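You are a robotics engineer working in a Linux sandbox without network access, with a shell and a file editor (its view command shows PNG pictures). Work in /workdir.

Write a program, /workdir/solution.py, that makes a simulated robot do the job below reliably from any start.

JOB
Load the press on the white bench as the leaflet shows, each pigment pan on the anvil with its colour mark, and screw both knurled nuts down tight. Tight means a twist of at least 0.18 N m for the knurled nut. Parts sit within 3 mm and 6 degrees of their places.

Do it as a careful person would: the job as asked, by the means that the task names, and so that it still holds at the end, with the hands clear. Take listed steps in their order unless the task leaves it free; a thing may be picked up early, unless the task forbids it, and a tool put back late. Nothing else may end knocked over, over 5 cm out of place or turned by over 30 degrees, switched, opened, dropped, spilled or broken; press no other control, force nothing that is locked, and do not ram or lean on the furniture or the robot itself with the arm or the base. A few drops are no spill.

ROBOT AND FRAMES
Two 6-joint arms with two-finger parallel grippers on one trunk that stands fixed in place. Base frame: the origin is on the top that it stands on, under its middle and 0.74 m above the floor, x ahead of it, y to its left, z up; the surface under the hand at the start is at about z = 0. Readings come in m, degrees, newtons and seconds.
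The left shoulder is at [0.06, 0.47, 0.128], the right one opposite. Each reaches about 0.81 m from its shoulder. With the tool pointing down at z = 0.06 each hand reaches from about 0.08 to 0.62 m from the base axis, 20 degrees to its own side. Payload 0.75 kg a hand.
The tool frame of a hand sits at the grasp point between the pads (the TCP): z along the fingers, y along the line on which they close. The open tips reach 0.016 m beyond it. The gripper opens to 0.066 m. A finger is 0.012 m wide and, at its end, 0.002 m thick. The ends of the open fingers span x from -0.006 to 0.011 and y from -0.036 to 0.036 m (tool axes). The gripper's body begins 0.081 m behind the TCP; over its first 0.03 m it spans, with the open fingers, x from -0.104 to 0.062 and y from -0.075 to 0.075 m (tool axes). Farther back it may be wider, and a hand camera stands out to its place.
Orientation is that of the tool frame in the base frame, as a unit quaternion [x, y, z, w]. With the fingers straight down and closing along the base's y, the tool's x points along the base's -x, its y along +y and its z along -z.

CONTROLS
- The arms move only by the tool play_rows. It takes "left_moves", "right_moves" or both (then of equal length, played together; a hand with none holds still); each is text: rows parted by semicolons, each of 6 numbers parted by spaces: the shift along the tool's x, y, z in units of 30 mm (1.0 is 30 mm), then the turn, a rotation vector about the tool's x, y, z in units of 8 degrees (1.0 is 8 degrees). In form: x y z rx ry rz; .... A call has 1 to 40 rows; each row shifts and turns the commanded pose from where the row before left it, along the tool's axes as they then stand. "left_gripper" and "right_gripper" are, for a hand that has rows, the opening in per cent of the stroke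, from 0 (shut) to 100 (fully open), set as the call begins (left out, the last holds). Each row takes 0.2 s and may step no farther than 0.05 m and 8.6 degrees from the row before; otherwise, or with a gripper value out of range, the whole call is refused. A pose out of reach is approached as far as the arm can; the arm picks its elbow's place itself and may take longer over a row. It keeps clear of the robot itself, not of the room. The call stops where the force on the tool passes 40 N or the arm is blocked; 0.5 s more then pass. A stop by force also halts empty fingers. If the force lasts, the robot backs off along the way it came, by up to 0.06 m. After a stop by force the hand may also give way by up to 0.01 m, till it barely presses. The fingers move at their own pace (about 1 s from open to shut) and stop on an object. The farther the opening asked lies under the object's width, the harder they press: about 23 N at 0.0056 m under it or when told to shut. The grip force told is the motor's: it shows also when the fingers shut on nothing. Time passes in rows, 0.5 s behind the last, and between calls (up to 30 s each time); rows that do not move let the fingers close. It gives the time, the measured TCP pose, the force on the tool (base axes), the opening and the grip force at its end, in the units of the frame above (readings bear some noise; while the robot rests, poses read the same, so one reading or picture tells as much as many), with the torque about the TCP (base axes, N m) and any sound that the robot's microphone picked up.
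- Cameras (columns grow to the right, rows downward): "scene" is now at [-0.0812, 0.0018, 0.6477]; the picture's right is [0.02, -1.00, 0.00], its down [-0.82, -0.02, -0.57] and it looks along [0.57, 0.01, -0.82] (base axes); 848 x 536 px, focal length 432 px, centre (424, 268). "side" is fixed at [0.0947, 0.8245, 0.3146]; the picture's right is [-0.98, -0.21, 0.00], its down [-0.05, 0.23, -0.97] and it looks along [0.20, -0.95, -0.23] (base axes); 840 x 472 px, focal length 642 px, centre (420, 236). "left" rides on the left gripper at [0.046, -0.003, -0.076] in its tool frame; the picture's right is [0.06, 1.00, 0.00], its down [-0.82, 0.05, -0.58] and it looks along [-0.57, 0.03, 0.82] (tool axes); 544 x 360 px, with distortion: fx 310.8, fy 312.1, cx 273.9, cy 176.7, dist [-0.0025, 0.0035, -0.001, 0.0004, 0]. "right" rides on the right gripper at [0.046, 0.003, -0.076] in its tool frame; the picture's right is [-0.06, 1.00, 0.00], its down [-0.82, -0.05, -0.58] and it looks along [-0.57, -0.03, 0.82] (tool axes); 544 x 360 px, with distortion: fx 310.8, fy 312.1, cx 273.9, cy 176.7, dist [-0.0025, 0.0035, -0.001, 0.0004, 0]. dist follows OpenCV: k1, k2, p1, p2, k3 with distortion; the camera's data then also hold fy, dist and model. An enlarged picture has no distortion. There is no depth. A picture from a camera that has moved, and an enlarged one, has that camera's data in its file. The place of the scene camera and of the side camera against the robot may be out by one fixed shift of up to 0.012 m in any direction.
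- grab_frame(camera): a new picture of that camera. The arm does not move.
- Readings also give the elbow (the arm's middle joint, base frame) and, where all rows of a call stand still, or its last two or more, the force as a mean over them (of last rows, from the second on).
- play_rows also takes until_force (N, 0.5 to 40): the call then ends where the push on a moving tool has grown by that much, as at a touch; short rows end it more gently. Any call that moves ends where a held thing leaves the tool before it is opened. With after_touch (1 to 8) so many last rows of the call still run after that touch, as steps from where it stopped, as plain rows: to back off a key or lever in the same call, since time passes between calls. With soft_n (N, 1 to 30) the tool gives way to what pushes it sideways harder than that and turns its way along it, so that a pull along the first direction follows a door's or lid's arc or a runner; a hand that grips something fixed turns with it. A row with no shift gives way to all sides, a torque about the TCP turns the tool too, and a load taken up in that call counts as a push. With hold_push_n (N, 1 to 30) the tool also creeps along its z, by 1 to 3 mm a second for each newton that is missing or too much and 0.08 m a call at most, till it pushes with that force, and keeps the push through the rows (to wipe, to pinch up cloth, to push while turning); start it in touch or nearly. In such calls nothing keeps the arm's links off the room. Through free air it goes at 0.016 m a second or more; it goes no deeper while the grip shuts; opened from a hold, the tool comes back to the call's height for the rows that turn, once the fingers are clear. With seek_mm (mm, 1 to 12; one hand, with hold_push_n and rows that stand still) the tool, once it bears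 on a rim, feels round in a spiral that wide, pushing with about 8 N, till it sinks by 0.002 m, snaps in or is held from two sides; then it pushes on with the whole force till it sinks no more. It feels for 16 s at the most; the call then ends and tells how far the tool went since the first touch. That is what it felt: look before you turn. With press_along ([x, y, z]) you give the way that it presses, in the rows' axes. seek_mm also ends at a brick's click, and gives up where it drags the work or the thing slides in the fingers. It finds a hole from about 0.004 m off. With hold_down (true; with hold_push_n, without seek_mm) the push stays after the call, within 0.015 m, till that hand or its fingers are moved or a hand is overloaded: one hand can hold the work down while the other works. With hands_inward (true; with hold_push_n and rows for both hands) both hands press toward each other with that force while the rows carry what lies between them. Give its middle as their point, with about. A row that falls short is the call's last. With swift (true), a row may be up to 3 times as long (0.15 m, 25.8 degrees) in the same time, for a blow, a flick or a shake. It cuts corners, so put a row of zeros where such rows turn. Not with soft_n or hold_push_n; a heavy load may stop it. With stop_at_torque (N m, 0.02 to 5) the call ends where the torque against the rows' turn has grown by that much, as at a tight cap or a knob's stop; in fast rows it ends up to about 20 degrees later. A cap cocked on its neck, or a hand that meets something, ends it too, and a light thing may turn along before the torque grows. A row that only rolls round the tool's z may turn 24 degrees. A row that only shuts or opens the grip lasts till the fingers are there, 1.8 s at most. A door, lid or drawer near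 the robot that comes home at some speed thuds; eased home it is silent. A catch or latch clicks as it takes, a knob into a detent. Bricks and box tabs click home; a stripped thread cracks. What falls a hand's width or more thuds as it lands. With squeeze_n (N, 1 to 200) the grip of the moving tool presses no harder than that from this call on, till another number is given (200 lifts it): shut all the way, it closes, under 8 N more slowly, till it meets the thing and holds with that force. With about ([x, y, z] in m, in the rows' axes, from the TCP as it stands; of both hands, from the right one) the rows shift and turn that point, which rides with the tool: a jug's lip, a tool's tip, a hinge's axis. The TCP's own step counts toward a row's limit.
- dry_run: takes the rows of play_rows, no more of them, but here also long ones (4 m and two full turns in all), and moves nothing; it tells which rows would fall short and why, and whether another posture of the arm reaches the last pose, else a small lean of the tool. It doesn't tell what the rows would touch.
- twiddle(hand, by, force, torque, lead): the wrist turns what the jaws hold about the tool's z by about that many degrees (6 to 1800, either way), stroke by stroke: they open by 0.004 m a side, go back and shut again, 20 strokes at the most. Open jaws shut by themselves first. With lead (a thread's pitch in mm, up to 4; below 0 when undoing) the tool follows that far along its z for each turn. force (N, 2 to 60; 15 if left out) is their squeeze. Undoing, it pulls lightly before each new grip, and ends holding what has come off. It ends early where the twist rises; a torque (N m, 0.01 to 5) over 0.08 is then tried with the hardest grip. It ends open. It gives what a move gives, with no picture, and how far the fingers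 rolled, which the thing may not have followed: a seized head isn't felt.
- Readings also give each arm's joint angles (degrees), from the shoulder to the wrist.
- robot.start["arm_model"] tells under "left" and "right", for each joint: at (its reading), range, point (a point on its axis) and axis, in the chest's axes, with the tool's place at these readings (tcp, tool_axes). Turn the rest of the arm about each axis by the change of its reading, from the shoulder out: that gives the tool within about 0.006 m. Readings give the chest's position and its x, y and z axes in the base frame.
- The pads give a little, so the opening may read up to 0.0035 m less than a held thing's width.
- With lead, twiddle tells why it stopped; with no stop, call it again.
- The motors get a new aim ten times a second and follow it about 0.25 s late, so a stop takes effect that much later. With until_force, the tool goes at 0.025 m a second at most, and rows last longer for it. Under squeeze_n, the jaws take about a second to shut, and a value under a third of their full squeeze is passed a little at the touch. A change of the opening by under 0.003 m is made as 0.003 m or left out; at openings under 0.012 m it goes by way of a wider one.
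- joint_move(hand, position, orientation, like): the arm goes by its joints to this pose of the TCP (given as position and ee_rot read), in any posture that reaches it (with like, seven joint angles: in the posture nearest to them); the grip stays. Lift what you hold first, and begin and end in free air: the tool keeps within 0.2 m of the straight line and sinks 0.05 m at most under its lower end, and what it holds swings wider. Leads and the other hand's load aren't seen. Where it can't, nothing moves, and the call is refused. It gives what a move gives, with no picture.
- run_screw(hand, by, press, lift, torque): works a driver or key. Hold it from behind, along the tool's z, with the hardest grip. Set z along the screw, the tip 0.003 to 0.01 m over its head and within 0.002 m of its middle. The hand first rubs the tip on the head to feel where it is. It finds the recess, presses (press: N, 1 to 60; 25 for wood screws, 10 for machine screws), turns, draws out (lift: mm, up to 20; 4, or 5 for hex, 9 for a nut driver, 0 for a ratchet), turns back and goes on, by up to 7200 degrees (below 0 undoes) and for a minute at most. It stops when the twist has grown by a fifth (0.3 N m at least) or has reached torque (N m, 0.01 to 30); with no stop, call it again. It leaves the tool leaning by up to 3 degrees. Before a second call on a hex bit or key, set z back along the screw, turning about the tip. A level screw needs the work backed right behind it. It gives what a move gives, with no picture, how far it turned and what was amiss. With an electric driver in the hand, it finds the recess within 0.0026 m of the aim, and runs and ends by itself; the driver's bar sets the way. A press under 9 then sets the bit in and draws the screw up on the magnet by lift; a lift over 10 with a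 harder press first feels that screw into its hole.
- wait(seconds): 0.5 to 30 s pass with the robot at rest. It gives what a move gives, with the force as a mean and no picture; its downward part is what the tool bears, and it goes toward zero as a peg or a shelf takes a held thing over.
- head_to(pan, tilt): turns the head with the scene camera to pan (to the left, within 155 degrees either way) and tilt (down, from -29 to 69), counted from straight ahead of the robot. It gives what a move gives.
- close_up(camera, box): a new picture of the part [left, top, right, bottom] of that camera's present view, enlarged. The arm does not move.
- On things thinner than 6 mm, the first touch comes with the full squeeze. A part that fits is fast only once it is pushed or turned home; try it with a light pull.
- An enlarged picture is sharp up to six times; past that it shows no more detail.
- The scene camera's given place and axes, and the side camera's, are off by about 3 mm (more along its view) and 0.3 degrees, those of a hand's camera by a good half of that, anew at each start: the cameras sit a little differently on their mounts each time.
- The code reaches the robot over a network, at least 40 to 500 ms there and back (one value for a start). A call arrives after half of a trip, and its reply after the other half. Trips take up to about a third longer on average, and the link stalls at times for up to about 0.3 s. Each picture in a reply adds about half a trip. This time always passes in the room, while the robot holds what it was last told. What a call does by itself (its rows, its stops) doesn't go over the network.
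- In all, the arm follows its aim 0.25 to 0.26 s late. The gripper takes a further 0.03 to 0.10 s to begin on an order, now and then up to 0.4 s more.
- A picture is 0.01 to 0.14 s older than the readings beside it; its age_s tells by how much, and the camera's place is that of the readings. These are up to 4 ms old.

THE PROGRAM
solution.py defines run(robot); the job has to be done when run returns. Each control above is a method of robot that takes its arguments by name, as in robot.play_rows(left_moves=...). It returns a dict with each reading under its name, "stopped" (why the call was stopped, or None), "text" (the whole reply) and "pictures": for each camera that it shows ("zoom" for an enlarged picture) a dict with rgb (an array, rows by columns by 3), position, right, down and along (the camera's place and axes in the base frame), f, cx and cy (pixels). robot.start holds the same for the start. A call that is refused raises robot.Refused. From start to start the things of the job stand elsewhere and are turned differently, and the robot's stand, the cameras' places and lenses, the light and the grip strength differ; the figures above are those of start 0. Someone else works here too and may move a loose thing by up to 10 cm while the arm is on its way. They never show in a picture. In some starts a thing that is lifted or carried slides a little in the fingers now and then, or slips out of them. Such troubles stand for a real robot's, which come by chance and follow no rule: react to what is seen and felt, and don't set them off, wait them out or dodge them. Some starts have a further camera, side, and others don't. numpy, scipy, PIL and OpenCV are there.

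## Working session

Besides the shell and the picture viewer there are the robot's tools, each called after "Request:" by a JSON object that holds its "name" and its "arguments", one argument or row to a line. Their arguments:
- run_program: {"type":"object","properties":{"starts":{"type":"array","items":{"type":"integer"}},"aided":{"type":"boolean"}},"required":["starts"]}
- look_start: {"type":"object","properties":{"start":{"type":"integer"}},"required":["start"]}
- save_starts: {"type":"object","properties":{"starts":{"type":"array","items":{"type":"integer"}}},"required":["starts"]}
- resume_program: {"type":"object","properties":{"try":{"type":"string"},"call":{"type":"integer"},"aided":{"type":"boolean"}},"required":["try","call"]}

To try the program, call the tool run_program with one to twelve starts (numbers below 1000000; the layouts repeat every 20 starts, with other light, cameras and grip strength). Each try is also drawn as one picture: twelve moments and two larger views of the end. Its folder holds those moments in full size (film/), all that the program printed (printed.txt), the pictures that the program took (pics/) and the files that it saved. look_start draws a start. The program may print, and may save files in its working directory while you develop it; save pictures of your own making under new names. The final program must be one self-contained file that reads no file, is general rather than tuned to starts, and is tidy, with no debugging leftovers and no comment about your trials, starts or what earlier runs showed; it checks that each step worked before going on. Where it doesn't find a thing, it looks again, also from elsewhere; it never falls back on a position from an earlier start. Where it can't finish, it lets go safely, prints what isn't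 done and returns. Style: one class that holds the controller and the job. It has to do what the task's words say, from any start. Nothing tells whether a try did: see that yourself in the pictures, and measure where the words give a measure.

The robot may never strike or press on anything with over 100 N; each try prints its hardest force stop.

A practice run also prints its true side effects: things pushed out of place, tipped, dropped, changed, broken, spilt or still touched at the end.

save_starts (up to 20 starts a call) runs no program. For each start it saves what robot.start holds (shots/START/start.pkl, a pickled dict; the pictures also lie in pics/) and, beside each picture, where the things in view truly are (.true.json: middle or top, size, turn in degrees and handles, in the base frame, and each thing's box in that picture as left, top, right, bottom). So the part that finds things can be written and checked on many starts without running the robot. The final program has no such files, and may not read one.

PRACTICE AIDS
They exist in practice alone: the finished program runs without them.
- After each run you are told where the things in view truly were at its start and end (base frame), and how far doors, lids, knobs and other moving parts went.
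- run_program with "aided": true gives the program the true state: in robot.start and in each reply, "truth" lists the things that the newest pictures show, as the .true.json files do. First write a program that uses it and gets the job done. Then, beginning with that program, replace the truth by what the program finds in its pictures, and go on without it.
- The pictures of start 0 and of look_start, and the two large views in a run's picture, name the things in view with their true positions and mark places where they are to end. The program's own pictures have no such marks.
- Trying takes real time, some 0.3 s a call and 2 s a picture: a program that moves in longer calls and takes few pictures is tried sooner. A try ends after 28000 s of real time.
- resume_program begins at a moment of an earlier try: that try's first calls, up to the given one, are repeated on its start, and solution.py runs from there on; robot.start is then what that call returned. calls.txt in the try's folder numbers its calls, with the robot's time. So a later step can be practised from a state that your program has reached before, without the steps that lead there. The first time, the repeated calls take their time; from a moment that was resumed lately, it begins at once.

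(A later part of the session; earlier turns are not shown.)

```bash
cd /workdir/dev; sed -n 880,1200p p5_class.py
```

```text
        if best.cost == np.inf:
            self.draw_clear(thing)
        self.park_others(best.arm)
        self.pick(best.arm, thing, grip, best.turn)
        self.travel(best.arm, best.tool)
        self.let_go(best.arm)
        raise Lost(thing, "had to be turned over")

    def sight(self, arm, place):
        """Measures the press on the way to a slot, from where the held thing leaves it in view."""
        thing = arm.held
        if not thing.body.round:
            near = np.sign(apply(inv(self.press.pose @ place), arm.links.shoulder)[1])
            aside = near * (thing.part.width / 2 + 14)
            far = self.hold_at(arm, self.press.pose @ place @ standing(0, -aside, POST_TOP + 7))
            other = -aside if norm(self.comfortable(arm, far) - far) < 6 else 1.4 * aside
            stops = [(0, 55 * near, POST_TOP + 24), (0, other, POST_TOP + 7), (0, aside, POST_TOP + 7)]
        elif thing.kind == "nut":
            stops = [(*inv(place)[:2, 3], POST_TOP + 30), (17, 0, POST_TOP + 10)]
        else:
            stops = [(0, 0, POST_TOP + 26), (0, 0, thing.part.entry + 32)]
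        for stop in stops:
            goal = self.hold_at(arm, self.press.pose @ place @ standing(*stop))
            if stop is stops[0]:
                self.travel(arm, vantage(goal))
                self.measure_held(arm)
            else:
                self.settle(arm, self.comfortable(arm, goal), 3, 2.5)
            self.look(arm, self.press)
        if thing.kind == "nut":
            post = apply(self.press.pose @ place, corners(22, 60, POST_TOP))
            self.sees(arm.camera, self.hand_view(arm, post), self.press)

    def insert(self, arm, place):
        """Lowers the held thing into its slot; each new try aims a little differently."""
        thing = arm.held
        along, across = OFFSETS[self.insertions % len(OFFSETS)]
        self.insertions, thing.tries = self.insertions + 1, thing.tries + 1
        place = place @ standing(along, across, 0, 0 if thing.body.round else -0.009 * across)

        def goal(height):
            return self.hold_at(arm, self.press.pose @ raised(place, height))

        entry, yaw = thing.part.entry, 2.0 if thing.body.round else 0.25
        self.settle(arm, goal(entry + 4), 1.0, 1.2, 2 * yaw)
        if not self.measure_held(arm):
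            raise Setback(f"the {thing.part.name} cannot be made out in the fingers")
        if thing.body.round:
            self.look(arm, self.press)
        self.settle(arm, goal(entry + 2.5), thing.part.slack, 1.2, yaw)
        if not thing.body.round:
            before, left = thing.pose, self.lower(arm, goal(entry - 4.5), 2.5)
            if left > 2.5 or not self.measure_held(arm) or tilt_of(inv(before) @ thing.pose) > 1.5:
                raise Setback(f"the {thing.part.name} has not found both posts")
            self.slide_down(arm, place)
        elif self.lower(arm, goal(thing.part.release), 2.5) > 3.2:
            raise Setback(f"the {thing.part.name} does not go down")

    def slide_down(self, arm, place):
        """Takes a long part down the posts; if it rests on the threads' ends or a plunger, it is lifted and shifted."""
        seat, bias, height = arm.held.part.seat, arm.bias, None
        free = max(seat, THREAD_END - 11)
        for shift in SHIFTS:
            foot = self.hold_at(arm, self.press.pose @ place @ standing(*shift))
            if height is not None:
                arm.bias = bias
                self.move(arm, [raised(foot, height + (9 if height > THREAD_END - 2.5 else 2))] * 2)
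            height = free + self.lower(arm, raised(foot, free), 3, 9)
            if height < free + 2.2:
                self.lower(arm, raised(foot, seat), 3.5, 12, 0)
                return
        raise Setback(f"the {arm.held.part.name} does not go down")

    def is_seated(self, arm, thing, slot):
        """Looks at a part that has left the fingers over its slot."""
        seat = standing(slot, 0, thing.part.seat, yaw_of(inv(self.press.pose) @ self.where(thing)))
        self.loosen(self.press, spread(0.5, 0.01, 0.01, 0.3))
        for shift, tilt in ((1.5, 3), (4, 6)):
            self.attach(thing, self.press, seat, spread(shift, shift, tilt, 1))
            self.rise(arm, 25)
            self.look(arm, self.press)
            view = self.close_view(arm, thing)
            if self.sees(arm.camera, view, thing) and self.is_itself(arm, view, thing):
                offset = thing.pose[:3, 3] - seat[:3, 3]
                if thing.body.round:
                    down = abs(offset[2]) < 4.5 and tilt_of(thing.pose) < (12 if thing.kind == "tile" else 5)
                else:
                    down = offset[2] + POSTS[1] * abs(thing.pose[2, 0]) < (2.6 if thing.kind == "bar" else 7)
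                return down and norm(offset[:2]) < thing.part.leeway
        raise Lost(thing)

    def is_itself(self, arm, view, thing):
        """Anvil, pan, tile and plunger have the same outline, but every other one of them is coloured."""
        coloured = is_coloured(view, self.relation(arm.camera, thing)[0], thing.part.face)
        return coloured == {"pan": True, "tile": False, "plunger": True}.get(thing.kind, coloured)

    def absorb(self, thing, slot):
        """A seated part counts as a piece of the press from now on, and its step as done."""
        self.forget(thing)
        self.steps.remove((thing.kind, slot))
        if thing.kind == "nut":
            self.nut_heights[slot] = thing.part.seat
        elif thing.kind != "tile":
            self.shapes["press"] = self.press.body = joined(self.press.body, thing.body, slot, thing.part.seat)

    # ------------------------------------------------------------ screwing

    def stroke_plan(self, nut):
        """The hand, its grip and the headings for a stroke on a nut that is long and comfortable."""
        best, centre = Record(cost=np.inf), self.where(nut)[:3, 3]
        for lean, half, arm in product((0, 8, 16, 24), (140, 110, 80, 60, 45, 30), self.arms):
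            yaws = bearing(arm.links, centre) + np.radians(np.linspace(half, -half, int(half / 3.6) + 2))
            cost, grip = (lean / 12) ** 2 + 130 / half, holding(5.5, lean)
            if cost < best.cost:
                cost += max(self.awkwardness(arm, standing(*centre, yaw) @ grip, nut)
                            for yaw in np.linspace(yaws[0], yaws[-1], 7))
            if cost < best.cost:
                best = Record(cost=cost, arm=arm, grip=grip, yaws=yaws)
        if best.cost == np.inf:
            raise Setback("no hand can turn the nut")
        return best

    def on_nut(self, nut, plan, yaw):
        return standing(*self.where(nut)[:2, 3], self.press.pose[2, 3] + NUT_SEAT, yaw) @ plan.grip

    def sweep(self, arm, poses, **options):
        """Takes the hand through poses, leading each joint on its own way; tells whether it got through."""
        aims = [self.aim(arm, pose) for pose in poses]
        ways = np.clip(np.diff([joint_angles(arm.links, aim) for aim in aims], axis=0) / 0.12 - (0, 1, 0, 0), -1, 1)
        commands = [led(arm.links, aim, way) for aim, way in zip(aims, np.vstack([ways[0], ways]))]
        return self.play(arm, commands + commands[-1:], **options)

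    def stroke(self, nut, plan, drag, firm):
        """Turns the nut once, freely or in small firm steps, and swings back; tells whether the nut resisted."""
        arm, first, span = plan.arm, plan.yaws[0], plan.yaws[0] - plan.yaws[-1]
        opening, room = nut.part.width + SPARE_OPENING, 2 * np.pi * (self.nut_heights[nut.slot] - NUT_FREE) / PITCH
        yaws = first - np.radians(np.arange(0, 61, 3)) if firm else plan.yaws[plan.yaws > first - room]
        poses = [shifted(self.on_nut(nut, plan, yaw), (0, 0, -1.5) - drag * (first - yaw) / span) for yaw in yaws]
        self.settle(arm, self.on_nut(nut, plan, first), 1.3, 1.5, tries=5)
        self.set_grip(arm, 0)
        if abs(arm.opening - nut.part.width) > 5:
            self.set_grip(arm, opening)
            raise Setback("the fingers miss the nut")
        if firm:
            for step in zip(poses, poses[1:]):
                if not self.sweep(arm, step) or arm.twist > TIGHT:
                    break
            resisted = arm.twist > TIGHT
        else:
            resisted = not self.sweep(arm, poses, stop_at_torque=0.2) or arm.twist > 0.2
        went = swivel(arm.links, poses[0]) - swivel(arm.links, arm.pose)
        self.nut_heights[nut.slot] -= PITCH * went / (2 * np.pi)
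        way_back = [self.on_nut(nut, plan, yaw) for yaw in np.linspace(first - went, first, int(abs(went) / 0.125) + 2)]
        self.move(arm, [arm.pose] * 4 + [raised(pose, 10) for pose in [arm.pose] + way_back], opening)
        return resisted

    def find_nut(self, arm, nut):
        """Measures the nut, with which the hand may have drawn the press a little aside."""
        nut.pose[2, 3] = self.nut_height(nut.slot)
        view = self.close_view(arm, nut)
        for shift in (1.2, 4):
            self.loosen(self.press, spread(shift, 0.02, 0.01, 0.5 * shift))
            if self.sees(arm.camera, view, nut):
                return self.where(nut)[:3, 3]
        raise Lost(self.press)

    def nut_height(self, slot):
        return max(NUT_SEAT, self.nut_heights[slot])

    def tighten(self, slot):
        """Screws a nut down till it resists a firm stroke; tells whether it is then seen on the bar."""
        nut = self.new_thing("nut", standing(slot, 0, self.nut_height(slot)), self.press, spread(0.3, 0.7, 0.5, 1))
        nut.slot = slot
        plan = self.stroke_plan(nut)
        arm, drag, resisted = plan.arm, np.zeros(3), False
        self.park_others(arm)
        self.travel(arm, vantage(raised(self.on_nut(nut, plan, plan.yaws.mean()), 45)), nut.part.width + SPARE_OPENING)
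        self.look(arm, self.press)
        self.travel(arm, raised(self.on_nut(nut, plan, plan.yaws[0]), 10))
        home = place = self.find_nut(arm, nut)
        for _ in range(int(20 * np.pi / np.ptp(plan.yaws)) + 8):
            firm = resisted or self.nut_heights[slot] < NUT_FREE + 0.1
            resisted = self.stroke(nut, plan, drag, firm)
            before, place = place, self.find_nut(arm, nut)
            if firm and resisted:
                return self.is_down(arm, nut)
            if not resisted:
                drag = np.clip(drag + 0.6 * (place - before) + 0.15 * (place - home), -6, 6) * (1, 1, 0)
        raise Setback("the nut turns without getting tight")

    def is_down(self, arm, nut):
        """Whether a nut that resists has reached the bar, by the count of its turns and by its look."""
        counted = self.nut_heights[nut.slot] < NUT_FREE + 0.3
        self.travel(arm, vantage(raised(arm.pose, 30)))
        self.look(arm, self.press)
        self.loosen(nut, spread(0.1, 3, 0.1, 1))
        if not self.sees(arm.camera, self.close_view(arm, nut), nut):
            return counted
        down = nut.pose[2, 3] < NUT_SEAT + (5.5 if counted else 2.5)
        if down:
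            self.nut_heights[nut.slot] = NUT_SEAT
        return down

    # ------------------------------------------------------------ the leaflet

    def choose(self, kind, slot):
        """The part for a slot: the pan whose colour goes with its mark, or else the nearest one."""
        loose = [thing for thing in self.things if belongs(thing, kind, slot)]
        if not loose:
            raise Setback(f"a {PARTS[kind].name} is not to be found")
        return min(loose, key=lambda thing: norm(self.where(thing)[:2, 3] - self.press.pose[:2, 3]))

    def place(self, arm, slot):
        """Brings the held part to its slot and checks its seat."""
        thing = arm.held
        cost, pose = self.stance(arm, thing, self.slot_pose(slot, thing.part.release + 1.5), inv(thing.pose))
        if cost == np.inf or thing.tries >= 4:
            self.put_back(arm)
            return
        place = standing(slot, 0, 0, yaw_of(inv(self.press.pose) @ pose))
        try:
            self.sight(arm, place)
            self.insert(arm, place)
            self.let_go(arm)
        except Lost as loss:
            if loss.thing is not thing or norm((inv(self.press.pose) @ thing.pose)[:2, 3] - (slot, 0)) > 10:
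                raise
        if self.is_seated(arm, thing, slot):
            self.absorb(thing, slot)

    def has_landed(self, arm, thing):
        """Whether a stray has fallen right into a seat that is meant for it."""
        for kind, slot in self.steps:
            offset = self.where(thing)[:3, 3] - self.slot_pose(slot, thing.part.seat)[:3, 3]
            if belongs(thing, kind, slot) and norm(offset * (1, 1, 0.5)) < 6 and tilt_of(thing.pose) < 20:
                thing.stray = False
                if self.is_seated(arm, thing, slot):
                    self.absorb(thing, slot)
                    return True
        return False

    def advance(self, kind, slot):
        """Takes a part to its place, or as far as one hand can."""
        if self.lacking("press") or self.lacking(kind):
            self.survey()
        if kind == "tighten":
            if self.tighten(slot):
                self.steps.pop(0)
            return
        arm = next((arm for arm in self.arms if arm.held), None)
        if arm is None:
            thing = self.choose(kind, slot)
            if thing.stray and self.has_landed(self.inspect(thing), thing):
                return
            plan = self.plan(thing, slot)
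            if plan.cost == np.inf:
                self.draw_clear(thing)
            arm = plan.arm
            self.park_others(arm)
            thing.rest = plan.rest
            self.pick(arm, thing, plan.grip, plan.turn)
        if arm.held.rest is None:
            self.place(arm, slot)
        else:
            self.put_back(arm)

    def retreat(self, setback):
        """Lifts the hands clear, and allows for what they may have shifted."""
        for arm in self.arms:
            if not arm.parked:
                self.rise(arm, 30)
        if isinstance(setback, Lost):
            self.forget(setback.thing)
            if setback.thing.kind != "press":
                self.lost[setback.thing.kind] = self.where(setback.thing)
                self.refuted += [setback.thing.sighted] * setback.thing.stray
        elif self.press:
            self.loosen(self.press, spread(2, 0.02, 0.02, 1))

    def install(self, kind, slot):
        """Works on the next step of the leaflet until a step is seen to be done."""
        self.insertions, self.snags = 0, np.zeros((0, 3))
        left, reason = len(self.steps), "it did not come right"
        for _ in range(12):
            try:
                self.advance(kind, slot)
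            except (Setback, self.robot.Refused) as setback:
                reason = str(setback)
                self.retreat(setback)
            if len(self.steps) < left:
                return
        raise Setback(reason)

    def prepare(self):
        for arm in self.arms:
            self.park(arm)
            self.find_fingers(arm)

    def withdraw(self):
        """Puts back what is still held and takes the hands away."""
        for arm in self.arms:
            for _ in range(3):
                try:
                    if arm.held:
                        self.put_back(arm)
                    self.park(arm)
                except (Setback, self.robot.Refused) as setback:
                    self.retreat(setback)

    def work(self):
        try:
            self.prepare()
            while self.steps:
                self.install(*self.steps[0])
            print("The press is loaded and both nuts are tight.")
        except (Setback, self.robot.Refused) as setback:
            left = [PARTS[kind].name if kind in PARTS else "tightening" for kind, _ in self.steps]
            print(f"Not finished ({setback}). Still to do:", ", ".join(left))
        self.withdraw()
```

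```bash
cd /workdir/dev; cat p2_shapes.py p4_hand.py
```

```text
# ---------------------------------------------------------------- shapes
# A shape has edges and round walls to be matched in pictures, and solids that hide things or can be hit.
# An edge sample is a row: point, tangent, outward direction, kind of contrast, weight as a part of
# the outline, weight on the near side (where an upper edge only parts two faces of one colour), and
# the number of the loose piece that it belongs to, if any.
# A wall is: x of its axis, lower and upper end, radius, number of samples, kind of contrast.

ANY, BRIGHT, DARK, TINT = range(4)
ANVILS, POSTS = (-48.0, 0.0, 48.0), (-86.0, 86.0)
BASE_TOP, ANVIL_TOP, SHOULDER_TOP, THREAD_END, POST_TOP, MARK_Y = 14.0, 22.0, 48.0, 70.0, 92.0, -28.0


def samples(points, tangents, outward, kind, weight):
    count = len(points)
    parts = [np.broadcast_to(np.array(a, float), (count, 3)) for a in (points, tangents, outward)]
    return np.hstack(parts + [np.tile(np.r_[kind, np.broadcast_to(weight, 2), 0], (count, 1))])


def ring(x, z, radius, count, kind=ANY, weight=1.0):
    angle = (np.arange(count) + 0.5) * 2 * np.pi / count
    out = np.c_[np.cos(angle), np.sin(angle), 0 * angle]
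    return samples([x, 0, z] + radius * out, np.cross([0, 0, 1], out), out, kind, weight)


def line(start, end, count, outward, kind=ANY, weight=1.0):
    start, end = np.array(start, float), np.array(end, float)
    along = (np.arange(count)[:, None] + 1) / (count + 1)
    return samples(start + along * (end - start), (end - start) / norm(end - start), outward, kind, weight)


def outline(x, y, z, half, counts, kind=ANY, weight=1.0):
    a, b = half
    return np.vstack([line((x - a, y + s * b, z), (x + a, y + s * b, z), counts[0], (0, s, 0), kind, weight)
                      for s in (-1, 1)]
                     + [line((x + s * a, y - b, z), (x + s * a, y + b, z), counts[1], (s, 0, 0), kind, weight)
                        for s in (-1, 1)])


def solid(x, low, high, size, holes=()):
    """An upright cylinder (size is a radius) or a box (size is two half widths), with bores."""
    return Record(x=x, low=low, high=high, size=size, holes=holes)


def shape(edges, walls, solids, height, radius, round_=True, rough=0.09, clear=1.0):
    """rough is how far the true edges may stray from these, clear how well they show."""
    return Record(edges=np.vstack(edges), walls=walls, solids=solids, height=height, radius=radius, round=round_,
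                  rough=rough, clear=clear)


def press_shape():
    edges = [outline(0, 0, BASE_TOP - 0.3, (104.8, 35.8), (36, 12), DARK, (1, 0.3)),
             outline(0, 0, 2.3, (104.8, 35.8), (18, 6), DARK, 0.3)]
    walls, solids = [], [solid(0, 2.3, BASE_TOP - 0.3, (104.8, 35.8))]
    for x in ANVILS:
        edges += [ring(x, ANVIL_TOP - 0.3, 12.9, 32, BRIGHT),
                  outline(x, MARK_Y, BASE_TOP, (14.05, 5.1), (8, 4), TINT)]
        solids.append(solid(x, BASE_TOP, ANVIL_TOP - 0.3, 12.9))
    for x in POSTS:
        edges += [ring(x, SHOULDER_TOP - 0.1, 7.95, 16, ANY, 0.6), ring(x, POST_TOP, 2.9, 10, ANY, 0.6)]
        walls += [(x, BASE_TOP + 4, SHOULDER_TOP, 8.0, 7, ANY), (x, SHOULDER_TOP, POST_TOP - 1.5, 3.93, 16, ANY)]
        solids += [solid(x, BASE_TOP, SHOULDER_TOP - 0.1, 8.0), solid(x, SHOULDER_TOP, POST_TOP - 0.8, 3.93)]
    return shape(edges, walls, solids, POST_TOP, 111.0, False)


def plate_shape():
    edges = [outline(0, 0, 6, (100, 18), (50, 8), TINT, (1, 0.25)), outline(0, 0, 0, (100, 18), (50, 8), TINT, 0.75)]
    edges += [ring(x, 6, 6.8, 24) for x in ANVILS]
    edges += [ring(x, 18, r, 16) for x in POSTS for r in (9.5, 4.6)]
    solids = [solid(0, 0, 6, (100, 18), [(x, 6.8) for x in ANVILS] + [(x, 4.6) for x in POSTS])]
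    solids += [solid(x, 6, 18, 9.5, [(x, 4.6)]) for x in POSTS]
    return shape(edges, [(x, 6, 18, 9.5, 2, ANY) for x in POSTS], solids, 18.0, 102.0, False)


def bar_shape():
    edges = [outline(0, 0, 9.9, (99.9, 11.9), (50, 10), ANY, (1, 0.25)),
             outline(0, 0, 0.2, (100, 12), (50, 10), ANY, 0.75)]
    edges += [ring(x, 9.9, 4.75, 24) for x in POSTS]
    return shape(edges, [], [solid(0, 0.2, 9.9, (100, 12), [(x, 4.75) for x in POSTS])], 10.0, 101.0, False)


SHAPES = {
    "press": press_shape(),
    "pan": shape([ring(0, 4, 12.2, 64, TINT), ring(0, 4, 13.0, 40, BRIGHT, 0.5)], [],
                 [solid(0, 0.5, 4, 13.0)], 4.0, 13.0),
    "collar": shape([ring(0, 21.4, 19, 56), ring(0, 22, 15.45, 36, ANY, 0.5), ring(0, 20.2, 13.6, 48),
                     ring(0, 0.5, 19, 32, ANY, 0.3), ring(0, 1.8, 13.6, 24, ANY, 0.3)],
                    [(0, 1, 21, 19, 2, ANY)], [solid(0, 1.8, 20.2, 19, [(0, 13.6)])], 22.0, 19.0),
    "tile": shape([ring(0, 6.1, 12.5, 64, ANY, (1, 0)), ring(0, 0.9, 12.5, 64), ring(0, 7, 11.6, 48, ANY, 0.4)], [],
                  [solid(0, 0.9, 6.1, 12.5)], 7.0, 12.5),
    "plunger": shape([ring(0, 7.7, 12.6, 48), ring(0, 0.5, 12.6, 36, ANY, 0.7), ring(0, 33, 4.0, 20),
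                      ring(0, 30.2, 6.1, 20, ANY, 0.5)], [(0, 10, 30, 6.0, 10, ANY)],
                     [solid(0, 0.5, 7.7, 12.5), solid(0, 7.7, 30.4, 6.0)], 33.0, 12.5),
    "plate": plate_shape(),
    "bar": bar_shape(),
    "nut": shape([ring(0, 15, 13.55, 56, ANY, (1, 0.4)), ring(0, 15, 4.3, 32), ring(0, 5.5, 14.1, 48, ANY, 0.8)],
                 [(0, 6, 14, 14.1, 2, ANY)], [solid(0, 5.5, 14.2, 14.1, [(0, 4.3)]), solid(0, 0, 5.5, 7.6, [(0, 4.3)])],
                 15.0, 14.4, rough=0.25),
}
# On its side a part is known by its whole outline, and a plunger is told from its shadow by its colour.
FALLEN_SHAPES = dict(
    SHAPES,
    collar=shape([ring(0, z, radius, 48) for z, radius in ((0, 15.45), (0.6, 19), (21.4, 19), (22, 15.45))],
                 [(0, 1, 21, 19, 20, ANY)], SHAPES["collar"].solids, 22.0, 19.0, clear=0.8),
    nut=shape([SHAPES["nut"].edges, ring(0, 0.3, 7.5, 32)], [(0, 6, 14, 14.1, 16, ANY), (0, 0, 5, 7.5, 8, ANY)],
              SHAPES["nut"].solids, 15.0, 14.4, rough=0.25),
    plunger=shape([ring(0, 7.7, 12.6, 36, ANY, 0.7), ring(0, 0.5, 12.6, 36, ANY, 0.7), ring(0, 33, 4.0, 12, TINT),
                   ring(0, 30.2, 6.1, 12, ANY, 0.5)], [(0, 10, 30, 6.0, 14, TINT), (0, 0, 8, 12.5, 6, TINT)],
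                  SHAPES["plunger"].solids, 33.0, 12.5),
)


def joined(body, other, x, z):
    """A shape with another one standing on it as a loose piece, less the rims of its close-fitting holes."""
    edges = other.edges * np.r_[np.ones(10), 0.6, 0.6, 0] + np.r_[x, 0, z, np.zeros(9), body.edges[:, 12].max() + 1]
    edges = edges[distance_to(edges[:, :3], [s for s in body.solids if s.high > z + 3]) > 1.2]
    solids = [solid(x + s.x, z + s.low, z + s.high, s.size, [(x + at, r) for at, r in s.holes]) for s in other.solids]
    return shape([body.edges, edges], body.walls, body.solids + solids, body.height, body.radius, False)


def level_edges(body, eye):
    """The fixed edges of a shape, with the weights that they have from this side."""
    edges = body.edges.copy()
    near = ((eye - edges[:, :3]) * edges[:, 6:9]).sum(1) > 0
    edges[near, 10] = edges[near, 11]
    return edges[edges[:, 10] > 0]


def edges_seen_from(body, eye):
    """The fixed edges of a shape and the outlines of its round walls."""
    edges = [level_edges(body, eye)]
    for x, low, high, radius, count, kind in body.walls:
        towards = np.arctan2(eye[1], eye[0] - x)
        opening = np.arccos(min(1.0, radius / np.hypot(eye[0] - x, eye[1])))
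        for angle in (towards - opening, towards + opening):
            out = np.array([np.cos(angle), np.sin(angle), 0])
            edges.append(line([x, 0, low] + radius * out, [x, 0, high] + radius * out, count, out, kind))
    return np.vstack(edges)


def flank(body, eye):
    """Points on that side of a round part which faces the eye."""
    _, low, high, radius, *_ = body.walls[0]
    return [(*(radius * eye[:2] / norm(eye[:2])), z) for z in np.linspace(low, high, 9)]


def hidden(points, eye, solids, slack):
    """Which points lie behind the solids, these being grown by slack."""
    ray = eye - points
    ray[np.abs(ray) < 1e-9] = 1e-9

    def slab(axis, low, high):
        a, b = (low - points[:, axis]) / ray[:, axis], (high - points[:, axis]) / ray[:, axis]
        return np.minimum(a, b), np.maximum(a, b)

    def tube(x, radius):
        start = points[:, :2] - (x, 0)
        a, b = (ray[:, :2] ** 2).sum(1), (start * ray[:, :2]).sum(1)
        square = b * b - a * ((start ** 2).sum(1) - radius ** 2)
        root = np.sqrt(np.maximum(square, 0))
        return np.where(square > 0, (-b - root) / a, 9), np.where(square > 0, (root - b) / a, -9)

    result = np.zeros(len(points), bool)
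    for part in solids:
        spans = [slab(2, part.low - slack, part.high + slack)]
        if np.isscalar(part.size):
            spans.append(tube(part.x, part.size + slack))
        else:
            a, b = np.add(part.size, slack)
            spans += [slab(0, part.x - a, part.x + a), slab(1, -b, b)]
        enter = np.maximum(np.max([s[0] for s in spans], 0), 0)
        leave = np.minimum(np.min([s[1] for s in spans], 0), 1)
        behind = leave > enter
        for x, radius in part.holes:
            a, b = tube(x, radius - slack)
            behind &= (a > enter) | (b < leave)
        result |= behind
    return result


def distance_to(points, solids):
    """Distance from points to the nearest of the solids; bores count as filled."""
    best = np.full(points.shape[:-1], np.inf)
    for part in solids:
        x, y = points[..., 0] - part.x, points[..., 1]
        gaps = [np.maximum(part.low - points[..., 2], points[..., 2] - part.high)]
        if np.isscalar(part.size):
            gaps.append(np.hypot(x, y) - part.size)
        else:
            gaps += [np.abs(x) - part.size[0], np.abs(y) - part.size[1]]
        gaps = np.array(gaps)
        best = np.minimum(best, norm(np.maximum(gaps, 0), axis=0) + np.minimum(gaps.max(0), 0))
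    return best


# The finger on the side of +y in the tool frame, y counted from its pad.
TIP_NEAR, TIP_FAR, TIP_Z = 8.4, -1.6, 16.3
TIP_MIDDLE = (TIP_NEAR + TIP_FAR) / 2
FINGER_EDGES = (((TIP_NEAR, 0.1, TIP_Z - 0.1), (TIP_FAR, 0.1, TIP_Z + 0.1), 10, (0, -1, 0)),
                ((TIP_FAR, 0.1, TIP_Z + 0.1), (-9.1, 0.1, -30.1), 24, (0, -1, 0)),
                ((TIP_NEAR, 1.5, TIP_Z - 0.1), (14.8, 15.2, -15.1), 24, (1, 1, 1)))
FINGER_HULLS = (((TIP_NEAR, 0, TIP_Z), (TIP_NEAR, 1.5, TIP_Z), (TIP_FAR, 0, TIP_Z), (19.5, 25, -38), (19.5, 0, -38),
                 (-19, 3.6, -55), (-19, 45, -55), (19.5, 45, -55)),
                ((20, 0, -36), (20, 30, -36), (28, 0, -47), (28, 34, -47), (28, 0, -58), (28, 34, -58),
                 (0, 4, -58), (0, 34, -58)))


def on_finger(points, side, opening):
    return (np.array(points, float) + (0, opening / 2, 0)) * (1, side, 1)


def fingers_shape(opening):
    edges = [line(on_finger(a, side, opening), on_finger(b, side, opening), count, np.multiply(out, (1, side, 1)), DARK)
             for side in (-1, 1) for a, b, count, out in FINGER_EDGES]
    return shape(edges, [], [], TIP_Z, 40, False)



# ---------------------------------------------------------------- the arm and the hand

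FULL_OPENING = 66.0
EASY_BEND, LEAST_BEND, MOST_PITCH = 36.0, 25.0, 121.0
LIFT = np.array([0.3, 1, 1, -2])  # how base, shoulder, elbow and wrist share in a small lift
UP, DOWN = np.sign(LIFT), -np.sign(LIFT)


def arm_links(model, chest):
    shoulder, elbow, wrist = np.array(model["point"])[[1, 3, 5]] * 1000
    return Record(shoulder=shoulder + chest, upper=norm(elbow - shoulder), fore=norm(wrist - elbow),
                  hand=norm(np.array(model["tcp"]) * 1000 - wrist))


def wrist_from_shoulder(links, tool):
    return tool[:3, 3] - links.hand * tool[:3, 2] - links.shoulder


def posture(links, tool):
    """Bend of the elbow, pitch and roll of the wrist in degrees; the bend is 0 beyond reach."""
    ray = wrist_from_shoulder(links, tool)
    bend = np.arccos(np.clip((ray @ ray - links.upper ** 2 - links.fore ** 2) / (2 * links.upper * links.fore), -1, 1))
    dip = np.arctan2(links.upper * sin(bend), links.fore + links.upper * cos(bend))
    forearm = turned(np.array([-ray[1], ray[0], 0]) / norm(ray[:2]) * dip) @ ray / norm(ray)
    x, y, z = forearm @ tool[:3, :3]
    return np.degrees([bend, np.arctan2(np.hypot(x, y), z), np.arctan2(-y, -x)])


def within_reach(links, tool, bend):
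    """The pose, drawn towards the shoulder as far as is needed to keep the elbow bent."""
    ray = wrist_from_shoulder(links, tool)
    longest = links.upper ** 2 + links.fore ** 2 + 2 * links.upper * links.fore * cos(np.radians(bend))
    excess = max(0.0, 1 - np.sqrt(max(longest - ray[2] ** 2, 1.0)) / norm(ray[:2]))
    return shifted(tool, -excess * ray * (1, 1, 0))


def joint_angles(links, tool):
    """The angles of base, shoulder, elbow and wrist in degrees, counted leftward and upward."""
    ray, bend = wrist_from_shoulder(links, tool), np.radians(posture(links, tool)[0])
    shoulder = np.arctan2(ray[2], norm(ray[:2]))
    shoulder += np.arctan2(links.fore * sin(bend), links.upper + links.fore * cos(bend))
    pitch = np.arctan2(tool[2, 2], tool[:2, 2] @ ray[:2] / norm(ray[:2]))
    return np.degrees([np.arctan2(ray[1], ray[0]), shoulder, -bend, pitch - shoulder + bend])


def swing(links, tool, turns):
    """The pose after these four joints have turned by so many degrees."""
    base, shoulder = np.radians(joint_angles(links, tool)[:2])
    across = np.array([sin(base), -cos(base), 0])
    elbow = links.upper * np.array([cos(shoulder) * cos(base), cos(shoulder) * sin(base), sin(shoulder)])
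    joints = ((0, np.array([0, 0, 1])), (0, across), (elbow, across), (wrist_from_shoulder(links, tool), across))
    for (point, axis), turn in reversed(list(zip(joints, np.radians(turns)))):
        centre = links.shoulder + point
        tool = rigid(turned(turn * axis), centre) @ shifted(tool, -centre)
    return tool


def led(links, tool, ways, lift=0.0):
    """The command for a pose, or for a lift above it, that leads the joints against friction on their ways."""
    reach = norm(tool[:2, 3] - links.shoulder[:2])
    ahead, back = np.array([(0.2, 0.0055 * max(reach - 230, 0), 0.5, 0.0), (-0.15, -0.45, -0.2, -0.2)])
    lead = (ahead + back) / 2 + ways * (ahead - back) / 2
    return swing(links, tool, lead + np.degrees(lift / (reach + 260)) * LIFT)


def bearing(links, position):
    return np.arctan2(position[1] - links.shoulder[1], position[0] - links.shoulder[0])


def swivel(links, tool):
    """How far the hand is turned about the vertical from the arm's own direction."""
    return wrapped(np.arctan2(-tool[0, 1], tool[1, 1]) - bearing(links, tool[:3, 3]))


def swung(links, start, end, stride):
    """Poses from start to end that keep a held thing upright and do not wind the wrist up."""
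    swivels = np.array([swivel(links, start), swivel(links, end)])
    headings = swivels + [bearing(links, start[:3, 3]), bearing(links, end[:3, 3])]
    first, last = (standing(yaw=-yaw) @ rigid(pose[:3, :3]) for yaw, pose in zip(headings, (start, end)))
    lean = rotvec_of(inv(first) @ last)
    count = int(max(norm(end[:3, 3] - start[:3, 3]) / stride,
                    (abs(headings[1] - headings[0]) + norm(lean)) / np.radians(7))) + 1
    poses = []
    for share in np.arange(1, count + 1) / count:
        position = start[:3, 3] + share * (end[:3, 3] - start[:3, 3])
        yaw = bearing(links, position) + np.interp(share, (0, 1), swivels)
        poses.append(standing(*position, yaw) @ first @ rigid(turned(share * lean)))
    return poses


def straight(start, end, stride):
    twist = twist_between(start, end)
    count = int(max(norm(twist[:3]) / stride, norm(twist[3:]) / np.radians(7.5))) + 1
    return [moved(start, twist * k / count) for k in range(1, count + 1)]


def vantage(tool):
    """The pose drawn back, where the tool leans, so far that it points at what lay under it."""
    return shifted(tool, tool[:3, 2] * (1, 1, 0) * (tool[2, 3] - 55) / tool[2, 2])


def holding(height, lean):
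    """Pose of the tool in the frame of a part whose axis meets the finger ends at that height."""
    turn = turned([0, -np.radians(lean), 0]) @ np.diag([-1.0, 1, -1])
    return rigid(turn, (0, 0, height)) @ rigid(None, (-TIP_MIDDLE - np.clip(lean / 12, -2, 2), 0, -TIP_Z))


def holding_aslant(body, lean):
    """Pose of the tool in the frame of a part that lies on its side."""
    return holding(0.58 * body.height, lean) @ standing(z=4)


def tipped(grip):
    """How a part that is held at a steep lean is tipped as it is set down; let go, it rights itself."""
    axis = np.cross(grip[:3, 2], (0, 0, -1))
    excess = min(np.arctan2(norm(axis), -grip[2, 2]) - np.radians(36), np.radians(28))
    return rigid(turned(excess * axis / norm(axis))) if excess > 0 else np.eye(4)


def at_finger_ends(points, tool, opening):
    """How many of these points lie where the open fingers end."""
    x, y, z = apply(inv(tool), points).T
    return np.sum((abs(x - TIP_MIDDLE) < 8) & (abs(abs(y) - opening / 2 - 1) < 6) & (abs(z - TIP_Z + 7) < 10))


@cache
def hand_points(opening):
    """Points on those sides of the fingers, rail, camera, bracket and wrist that can meet something."""
    points = []
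    for z in np.arange(TIP_Z, -66, -4.0):
        half, thick = (np.interp(-z, (-TIP_Z, 20, 36, 47, 66), sizes)
                       for sizes in ((5, 12.5, 17, 25, 26), (1.5, 17.5, 25, 34, 38)))
        xs, ys = np.linspace(-half, half, int(half / 3) + 2), np.linspace(0, thick, int(thick / 6) + 2)
        rim = [(x, y) for x in xs for y in ys if abs(x) == half or y in (0, thick)]
        points += [on_finger((TIP_MIDDLE + x, y, z), side, opening) for x, y in rim for side in (-1, 1)]
    for low, high, half, z in ((-26, 30, 75, -68), (34, 62, 14, -64), (-108, -30, 24, -95)):
        points += [(x, y, z) for x in np.linspace(low, high, (high - low) // 7 + 1)
                   for y in np.linspace(-half, half, half // 4 + 1)]
    return np.vstack([points] + [ring(0, z, 45, 12)[:, :3] for z in range(-250, -110, 20)])
```

```bash
cd /workdir/dev; cat debug.py; cat only.py; cat lose.py; cat res.sh; cat build.sh; cat drop.py
```

```text
import time, pickle, traceback, os
np.set_printoptions(precision=1, suppress=True, linewidth=200)
OBS = []
LOG = open('log.txt', 'w')
def dg(s): return np.r_[s[:3], np.degrees(s[3:])]
class Counting:
    def __init__(s, r): s.r = r; s.n = 0; s.t = 0; s.start = r.start; s.Refused = r.Refused
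    def __getattr__(s, k):
        def f(**a):
            s.n += 1; x = getattr(s.r, k)(**a); s.t = x.get('time_s', s.t); s.last = x
            extra = [q for q in x if not any(w in q for w in ('_position', '_ee_rot', '_force', '_torque', '_grip_width', '_joint', '_elbow', 'chest', 'head pan', 'joints allow', 'time_s', 'text', 'pictures', 'stopped', 'taken', 'truth', 'mean force', 'times; it has', 'stops so far'))]
            if x.get('stopped') and 'torque grew' not in x['stopped'] or extra: L('!!', k, x.get('stopped'), {q: x[q] for q in extra})
            return x
        return f
def L(*a): print('%d/%.0f' % (R.n, R.t), *a, file=LOG, flush=True)
_fit = fit
def fit(*a):
    global LASTFIT
    LASTFIT = _fit(*a); return LASTFIT
class Debug(PressLoader):
    pic = None
    def flush(s):
        if s.pic is not None: cv2.imwrite('o%04d.jpg' % s.pic[0], s.pic[2][..., ::-1]); s.pic = None
    def observe(s, camera, view, frame, body, covers=(), demands=EXPECTED):
        guess, _, cov = s.relation(camera, frame)
        ok = super().observe(camera, view, frame, body, covers, demands); f = LASTFIT
        name = lambda b: next((k for k in SHAPES if SHAPES[k] is b), 'press' if b.solids else 'fingers')
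        arm = camera.parent
        OBS.append(dict(n=R.n, loaded=len(STEPS) - len(s.steps), arm=arm and arm.name, reading=arm and arm.reading, world=s.where(frame), kind=name(body), guess=guess, cov=cov, covers=[(name(b), p) for b, p in covers], tool=inv(camera.pose) if arm else None, opening=arm and arm.opening, pose=f.pose, score=f.score, ok=ok, held=bool(arm) and arm.held is frame))
        if s.pic is None or s.pic[1] is not view:
            s.flush(); im = np.clip((view.rgb / 255) ** 0.75 * 255, 0, 255).astype(np.uint8); s.pic = (R.n, view, cv2.resize(im, None, fx=1.5, fy=1.5, interpolation=cv2.INTER_CUBIC))
        for u in (traced(view, body, f.pose, covers).pixels + .5) * 1.5 - .5:
            cv2.circle(s.pic[2], (int(u[0] * 16), int(u[1] * 16)), 13, (0, 255, 255) if ok else (255, 0, 0), -1, cv2.LINE_AA, 4)
        if f.seen >= 10: L('   see', getattr(frame, 'kind', 'fingers'), 'ok' if ok else 'NO', '%.2f/%d/%.0f%s' % (f.score, f.seen, f.surprise, 'z' if view.focal[0] > 450 else ''), dg(step_of(inv(guess) @ f.pose)), 'sd', dg(np.sqrt(np.diag(cov))))
        return ok
    def move(s, arm, poses, opening=None, **o):
        r = super().move(arm, poses, opening, **o)
        L('      mv', len(poses), 'z%.1f' % poses[-1][2, 3], 'miss', dg(s.miss(arm, poses[-1])), 'bias', dg(arm.bias), 'F', np.array(R.last[arm.name + '_force']), 'w%.1f' % arm.opening, 'post', posture(arm.links, arm.reading).round())
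        return r
    def play(s, arm, commands, *a, **k):
        r = super().play(arm, commands, *a, **k)
        if len(commands) <= 3: L('      pl', arm.pose[:3, 3], 'F', np.array(R.last[arm.name + '_force']), 'w%.1f' % arm.opening)
        return r
    def approach(s, arm, goal, *a):
        super().approach(arm, goal, *a)
        L('      ap', 'z%.1f' % goal[2, 3], 'miss', dg(s.miss(arm, goal)), 'bias', dg(arm.bias), 'F', np.array(R.last[arm.name + '_force']), 'w%.1f' % arm.opening, 'post', posture(arm.links, arm.reading).round())
    def look(s, arm, thing):
        L('  look', thing.kind)
        super().look(arm, thing); L('  err', dg(twist_between(arm.reading, arm.pose)))
    def measure_held(s, arm):
        r = super().measure_held(arm); L('  held' if r else 'NOTE held unseen', dg(step_of(arm.held.pose @ holding(arm.held.part.grip, 0)))); return r
    def plan(s, thing, slot):
        t = time.time(); p = super().plan(thing, slot)
        if p.cost == np.inf: L('NOTE no plan'); return p
        L('PLAN', thing.kind, slot, p.arm.name, 'cost %.1f' % p.cost, 'lean %.0f' % np.degrees(np.arctan2(p.grip[0, 2], -p.grip[2, 2])), 'rest', None if p.rest is None else p.rest[:2, 3], '%.1fs' % (time.time() - t)); return p
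    def stroke_plan(s, nut):
        p = super().stroke_plan(nut); L('PLAN strokes', p.arm.name, 'cost %.1f' % p.cost, 'lean %.0f' % np.degrees(np.arcsin(p.grip[0, 2])), 'turn %.0f' % np.degrees(p.yaws[0] - p.yaws[-1])); return p
    def sweep(s, arm, poses, *a, **k):
        ok = super().sweep(arm, poses, *a, **k); r = R.last; s.peak = arm.twist
        L('  sweep', dg(s.miss(arm, poses[-1])), 'F', np.array(r[arm.name + '_force']), 'T %.2f' % arm.twist, 'w%.1f' % arm.opening, ok); return ok
    def stroke(s, nut, plan, drag, firm):
        p = s.where(nut)[:3, 3]; r = super().stroke(nut, plan, drag, firm); L('  stroke from', p, 'drag', drag[:2], 'z %.1f' % s.nut_heights[nut.slot], firm, r); return r
    def is_down(s, arm, nut):
        z = s.nut_heights[nut.slot]; r = super().is_down(arm, nut); L('SEATED down', r, nut.pose[:3, 3], 'counted %.1f' % z, 'T %.2f' % s.peak); return r
    def inspect(s, thing):
        r = super().inspect(thing); L('NOTE lies', thing.kind, thing.pose[:3, 3].round(), 'tilt %.0f' % tilt_of(thing.pose), 'on press', (inv(s.press.pose) @ thing.pose)[:2, 3].round(), thing.grounded); return r
    def retreat(s, setback):
        L('SETBACK', setback); super().retreat(setback)
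    def prepare(s):
        if 'RESUME' not in globals(): super().prepare()
    def is_seated(s, arm, thing, slot):
        r = super().is_seated(arm, thing, slot); L('SEATED', thing.kind, r, thing.pose[:3, 3] - (slot, 0, thing.part.seat), 'tilt %.1f' % tilt_of(thing.pose)); return r
    def survey(s):
        L('SURVEY'); old = list(s.things)
        try: super().survey()
        finally: L('found' if not old else 'NOTE found', [(t.kind, s.where(t)[:3, 3].round().astype(int).tolist(), round(tilt_of(t.pose))) for t in s.things if not any(t is o for o in old)])
    def install(s, kind, slot):
        s.flush(); L('STEP', kind, slot)
        if s.bench: s.save()
        return super().install(kind, slot)
    def save(s):
            keep = [a.wide for a in s.arms], s.bench.view, s.untouched
            def slim(v): return Record(**{**v.__dict__, 'rgb': v.rgb.astype(np.uint8), 'channels': None, 'gain': None})
            for a in s.arms: a.wide = slim(a.wide)
            s.bench.view = slim(s.bench.view); s.untouched = slim(s.untouched)
            pickle.dump({k: v for k, v in s.__dict__.items() if k not in ('robot', 'pic')}, open('state%04d.pkl' % R.n, 'wb'))
            for a, w in zip(s.arms, keep[0]): a.wide = w
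            s.bench.view, s.untouched = keep[1:]
def wrap(name):
    def f(s, *a, **k):
        L(' ' + name, *[x for x in a if isinstance(x, (int, float, str))])
        r = getattr(PressLoader, name)(s, *a, **k)
        if isinstance(r, (int, float)): L(' ' + name, '-> %.1f' % r)
        return r
    setattr(Debug, name, f)
for _n in WRAP if 'WRAP' in globals() else 'pick put_down sight insert slide_down settle lower tighten travel set_grip'.split(): wrap(_n)
def run(robot):
    global R
    R = Counting(robot); d = Debug.__new__(Debug) if 'RESUME' in globals() else Debug(R); d.robot = R
    try:
        if 'RESUME' in globals():
            d.__dict__.update(pickle.load(open(RESUME, 'rb'))); d.bench.view.rgb = d.bench.view.rgb.astype(np.float32)
            d.bench.white = np.percentile(d.bench.view.rgb, 75, axis=(0, 1))
            if 'HOOK' in globals(): HOOK(d)
            d.shapes['press'] = SHAPES['press']
            for k, x in STEPS[:len(STEPS) - len(d.steps)]:
                if k not in ('tile', 'nut', 'tighten'): d.shapes['press'] = joined(d.shapes['press'], SHAPES[k], x, PARTS[k].seat)
            for k in SHAPES:
                if k != 'press': d.shapes[k] = SHAPES[k]
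            for t in d.things: t.body, t.part = d.shapes[t.kind], PARTS[t.kind]
            d.nut_heights = {x: z for x, z in d.nut_heights.items() if ('nut', x) not in d.steps}
            d.__dict__.setdefault('snags', np.zeros((0, 3))); d.__dict__.setdefault('lost', {}); d.__dict__.setdefault('refuted', []); d.__dict__.setdefault('suspects', [])
            if 'untouched' not in d.__dict__:
                import glob; d0 = pickle.load(open(sorted(glob.glob(RESUME[:-8] + '*.pkl'))[0], 'rb')); d.untouched = d0['bench'].view
            d.untouched.rgb = d.untouched.rgb.astype(np.float32)
            for t in d.things: t.__dict__.setdefault('origin', None); t.__dict__.setdefault('rest', None); t.__dict__.setdefault('stray', False); t.__dict__.setdefault('grounded', True); t.__dict__.setdefault('sighted', t.pose); t.__dict__.setdefault('anvil', min(d.marks, key=lambda x: abs(wrapped(d.marks[x] - t.__dict__.get('hue', 0)))))
            R.n = int(RESUME[-8:-4])
        d.work()
    finally: d.flush(); L('END'); pickle.dump(OBS, open('obs.pkl', 'wb'))

# ONLY=(kind,(x,y)): resume after a slip, do one step with the part near (x,y) alone
def HOOK(d):
    global STEPS
    d.note(R.start)
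    for a in d.arms: a.command, a.bias, a.parked = a.reading, np.zeros(6), False
    d.things = [t for t in d.things if t.kind != ONLY[0]]; d.lost[ONLY[0]] = standing(*ONLY[1], 100)
    d.steps = d.steps[:1]; STEPS = STEPS[:STEPS.index(d.steps[0]) + 1]
Debug.is_new = lambda s, k, x: PressLoader.is_new(s, k, x) and (k != ONLY[0] or norm(x.pose[:2, 3] - ONLY[1]) < 80)

def HOOK(d):
    d.note(R.start)
    for a in d.arms: a.command, a.bias, a.parked = a.reading, np.zeros(6), False
    t = min((t for t in d.things if t.kind == LOSE[0]), key=lambda t: norm(t.pose[:2, 3] - LOSE[1]))
    d.forget(t); d.lost[t.kind] = t.pose; d.steps = d.steps[:LOSE[2]]
    global STEPS
    STEPS = STEPS[:STEPS.index(d.steps[0]) + LOSE[2]]
#!/bin/sh
# res.sh RUN CALL [extra.py]
cd /workdir/dev; echo "RESUME = '/workdir/runs/$1/state$(printf %04d $2).pkl'" > /tmp/extra.py; [ -n "$3" ] && cat $3 >> /tmp/extra.py; ./build.sh debug /tmp/extra.py
#!/bin/sh
# build.sh final | debug [extra.py]
cd /workdir/dev
if [ "$1" = final ]; then cat p[0-9]_*.py > ../solution.py; else cat p[0-9]_*.py debug.py $2 > ../solution.py; fi
python3 -m py_compile ../solution.py && rm -rf ../__pycache__

import random
_play = Debug.play
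def play(s, arm, commands, opening=None, **o):
    key = len(s.steps); st = s.__dict__.setdefault('drops', {})
    if arm.held and arm.held.kind in DROP and opening is None:
        if key not in st: st[key] = random.Random(hash((key, round(float(s.press.pose[0, 3]))))).randint(*DROP_ROWS)
        k = st[key]
        if k >= 0:
            if k < len(commands) - 2:
                st[key] = -1
                if k: _play(s, arm, commands[:k], None, **o)
                p = s.where(arm.held)
                L('NOTE drop', arm.held.kind, p[:3, 3].round(), 'on press', (inv(s.press.pose) @ p)[:2, 3].round())
                _play(s, arm, commands[k:k + 2], arm.opening + 14)
                _play(s, arm, [raised(arm.reading, 15), raised(arm.reading, 30)] + [raised(arm.reading, 30)] * 2)
                _play(s, arm, [arm.command] * 5, 0)
                arm.command, arm.bias = arm.reading, np.zeros(6)
                return False
            st[key] = max(k - len(commands), 0)
    return _play(s, arm, commands, opening, **o)
Debug.play = play
_install = Debug.install
def install(s, kind, slot):
    bad = s.__dict__.setdefault('bad', set())
    if kind == 'tighten' or (slot in bad and kind != 'plate' and kind != 'bar'): s.steps.pop(0); return
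    try: _install(s, kind, slot)
    except Setback as e:
        L('NOTE GAVE UP', e); bad.add(slot); s.lost.clear()
        if kind in ('plate', 'bar') or any(a.held for a in s.arms): raise
        s.steps.pop(0)
Debug.install = install
```

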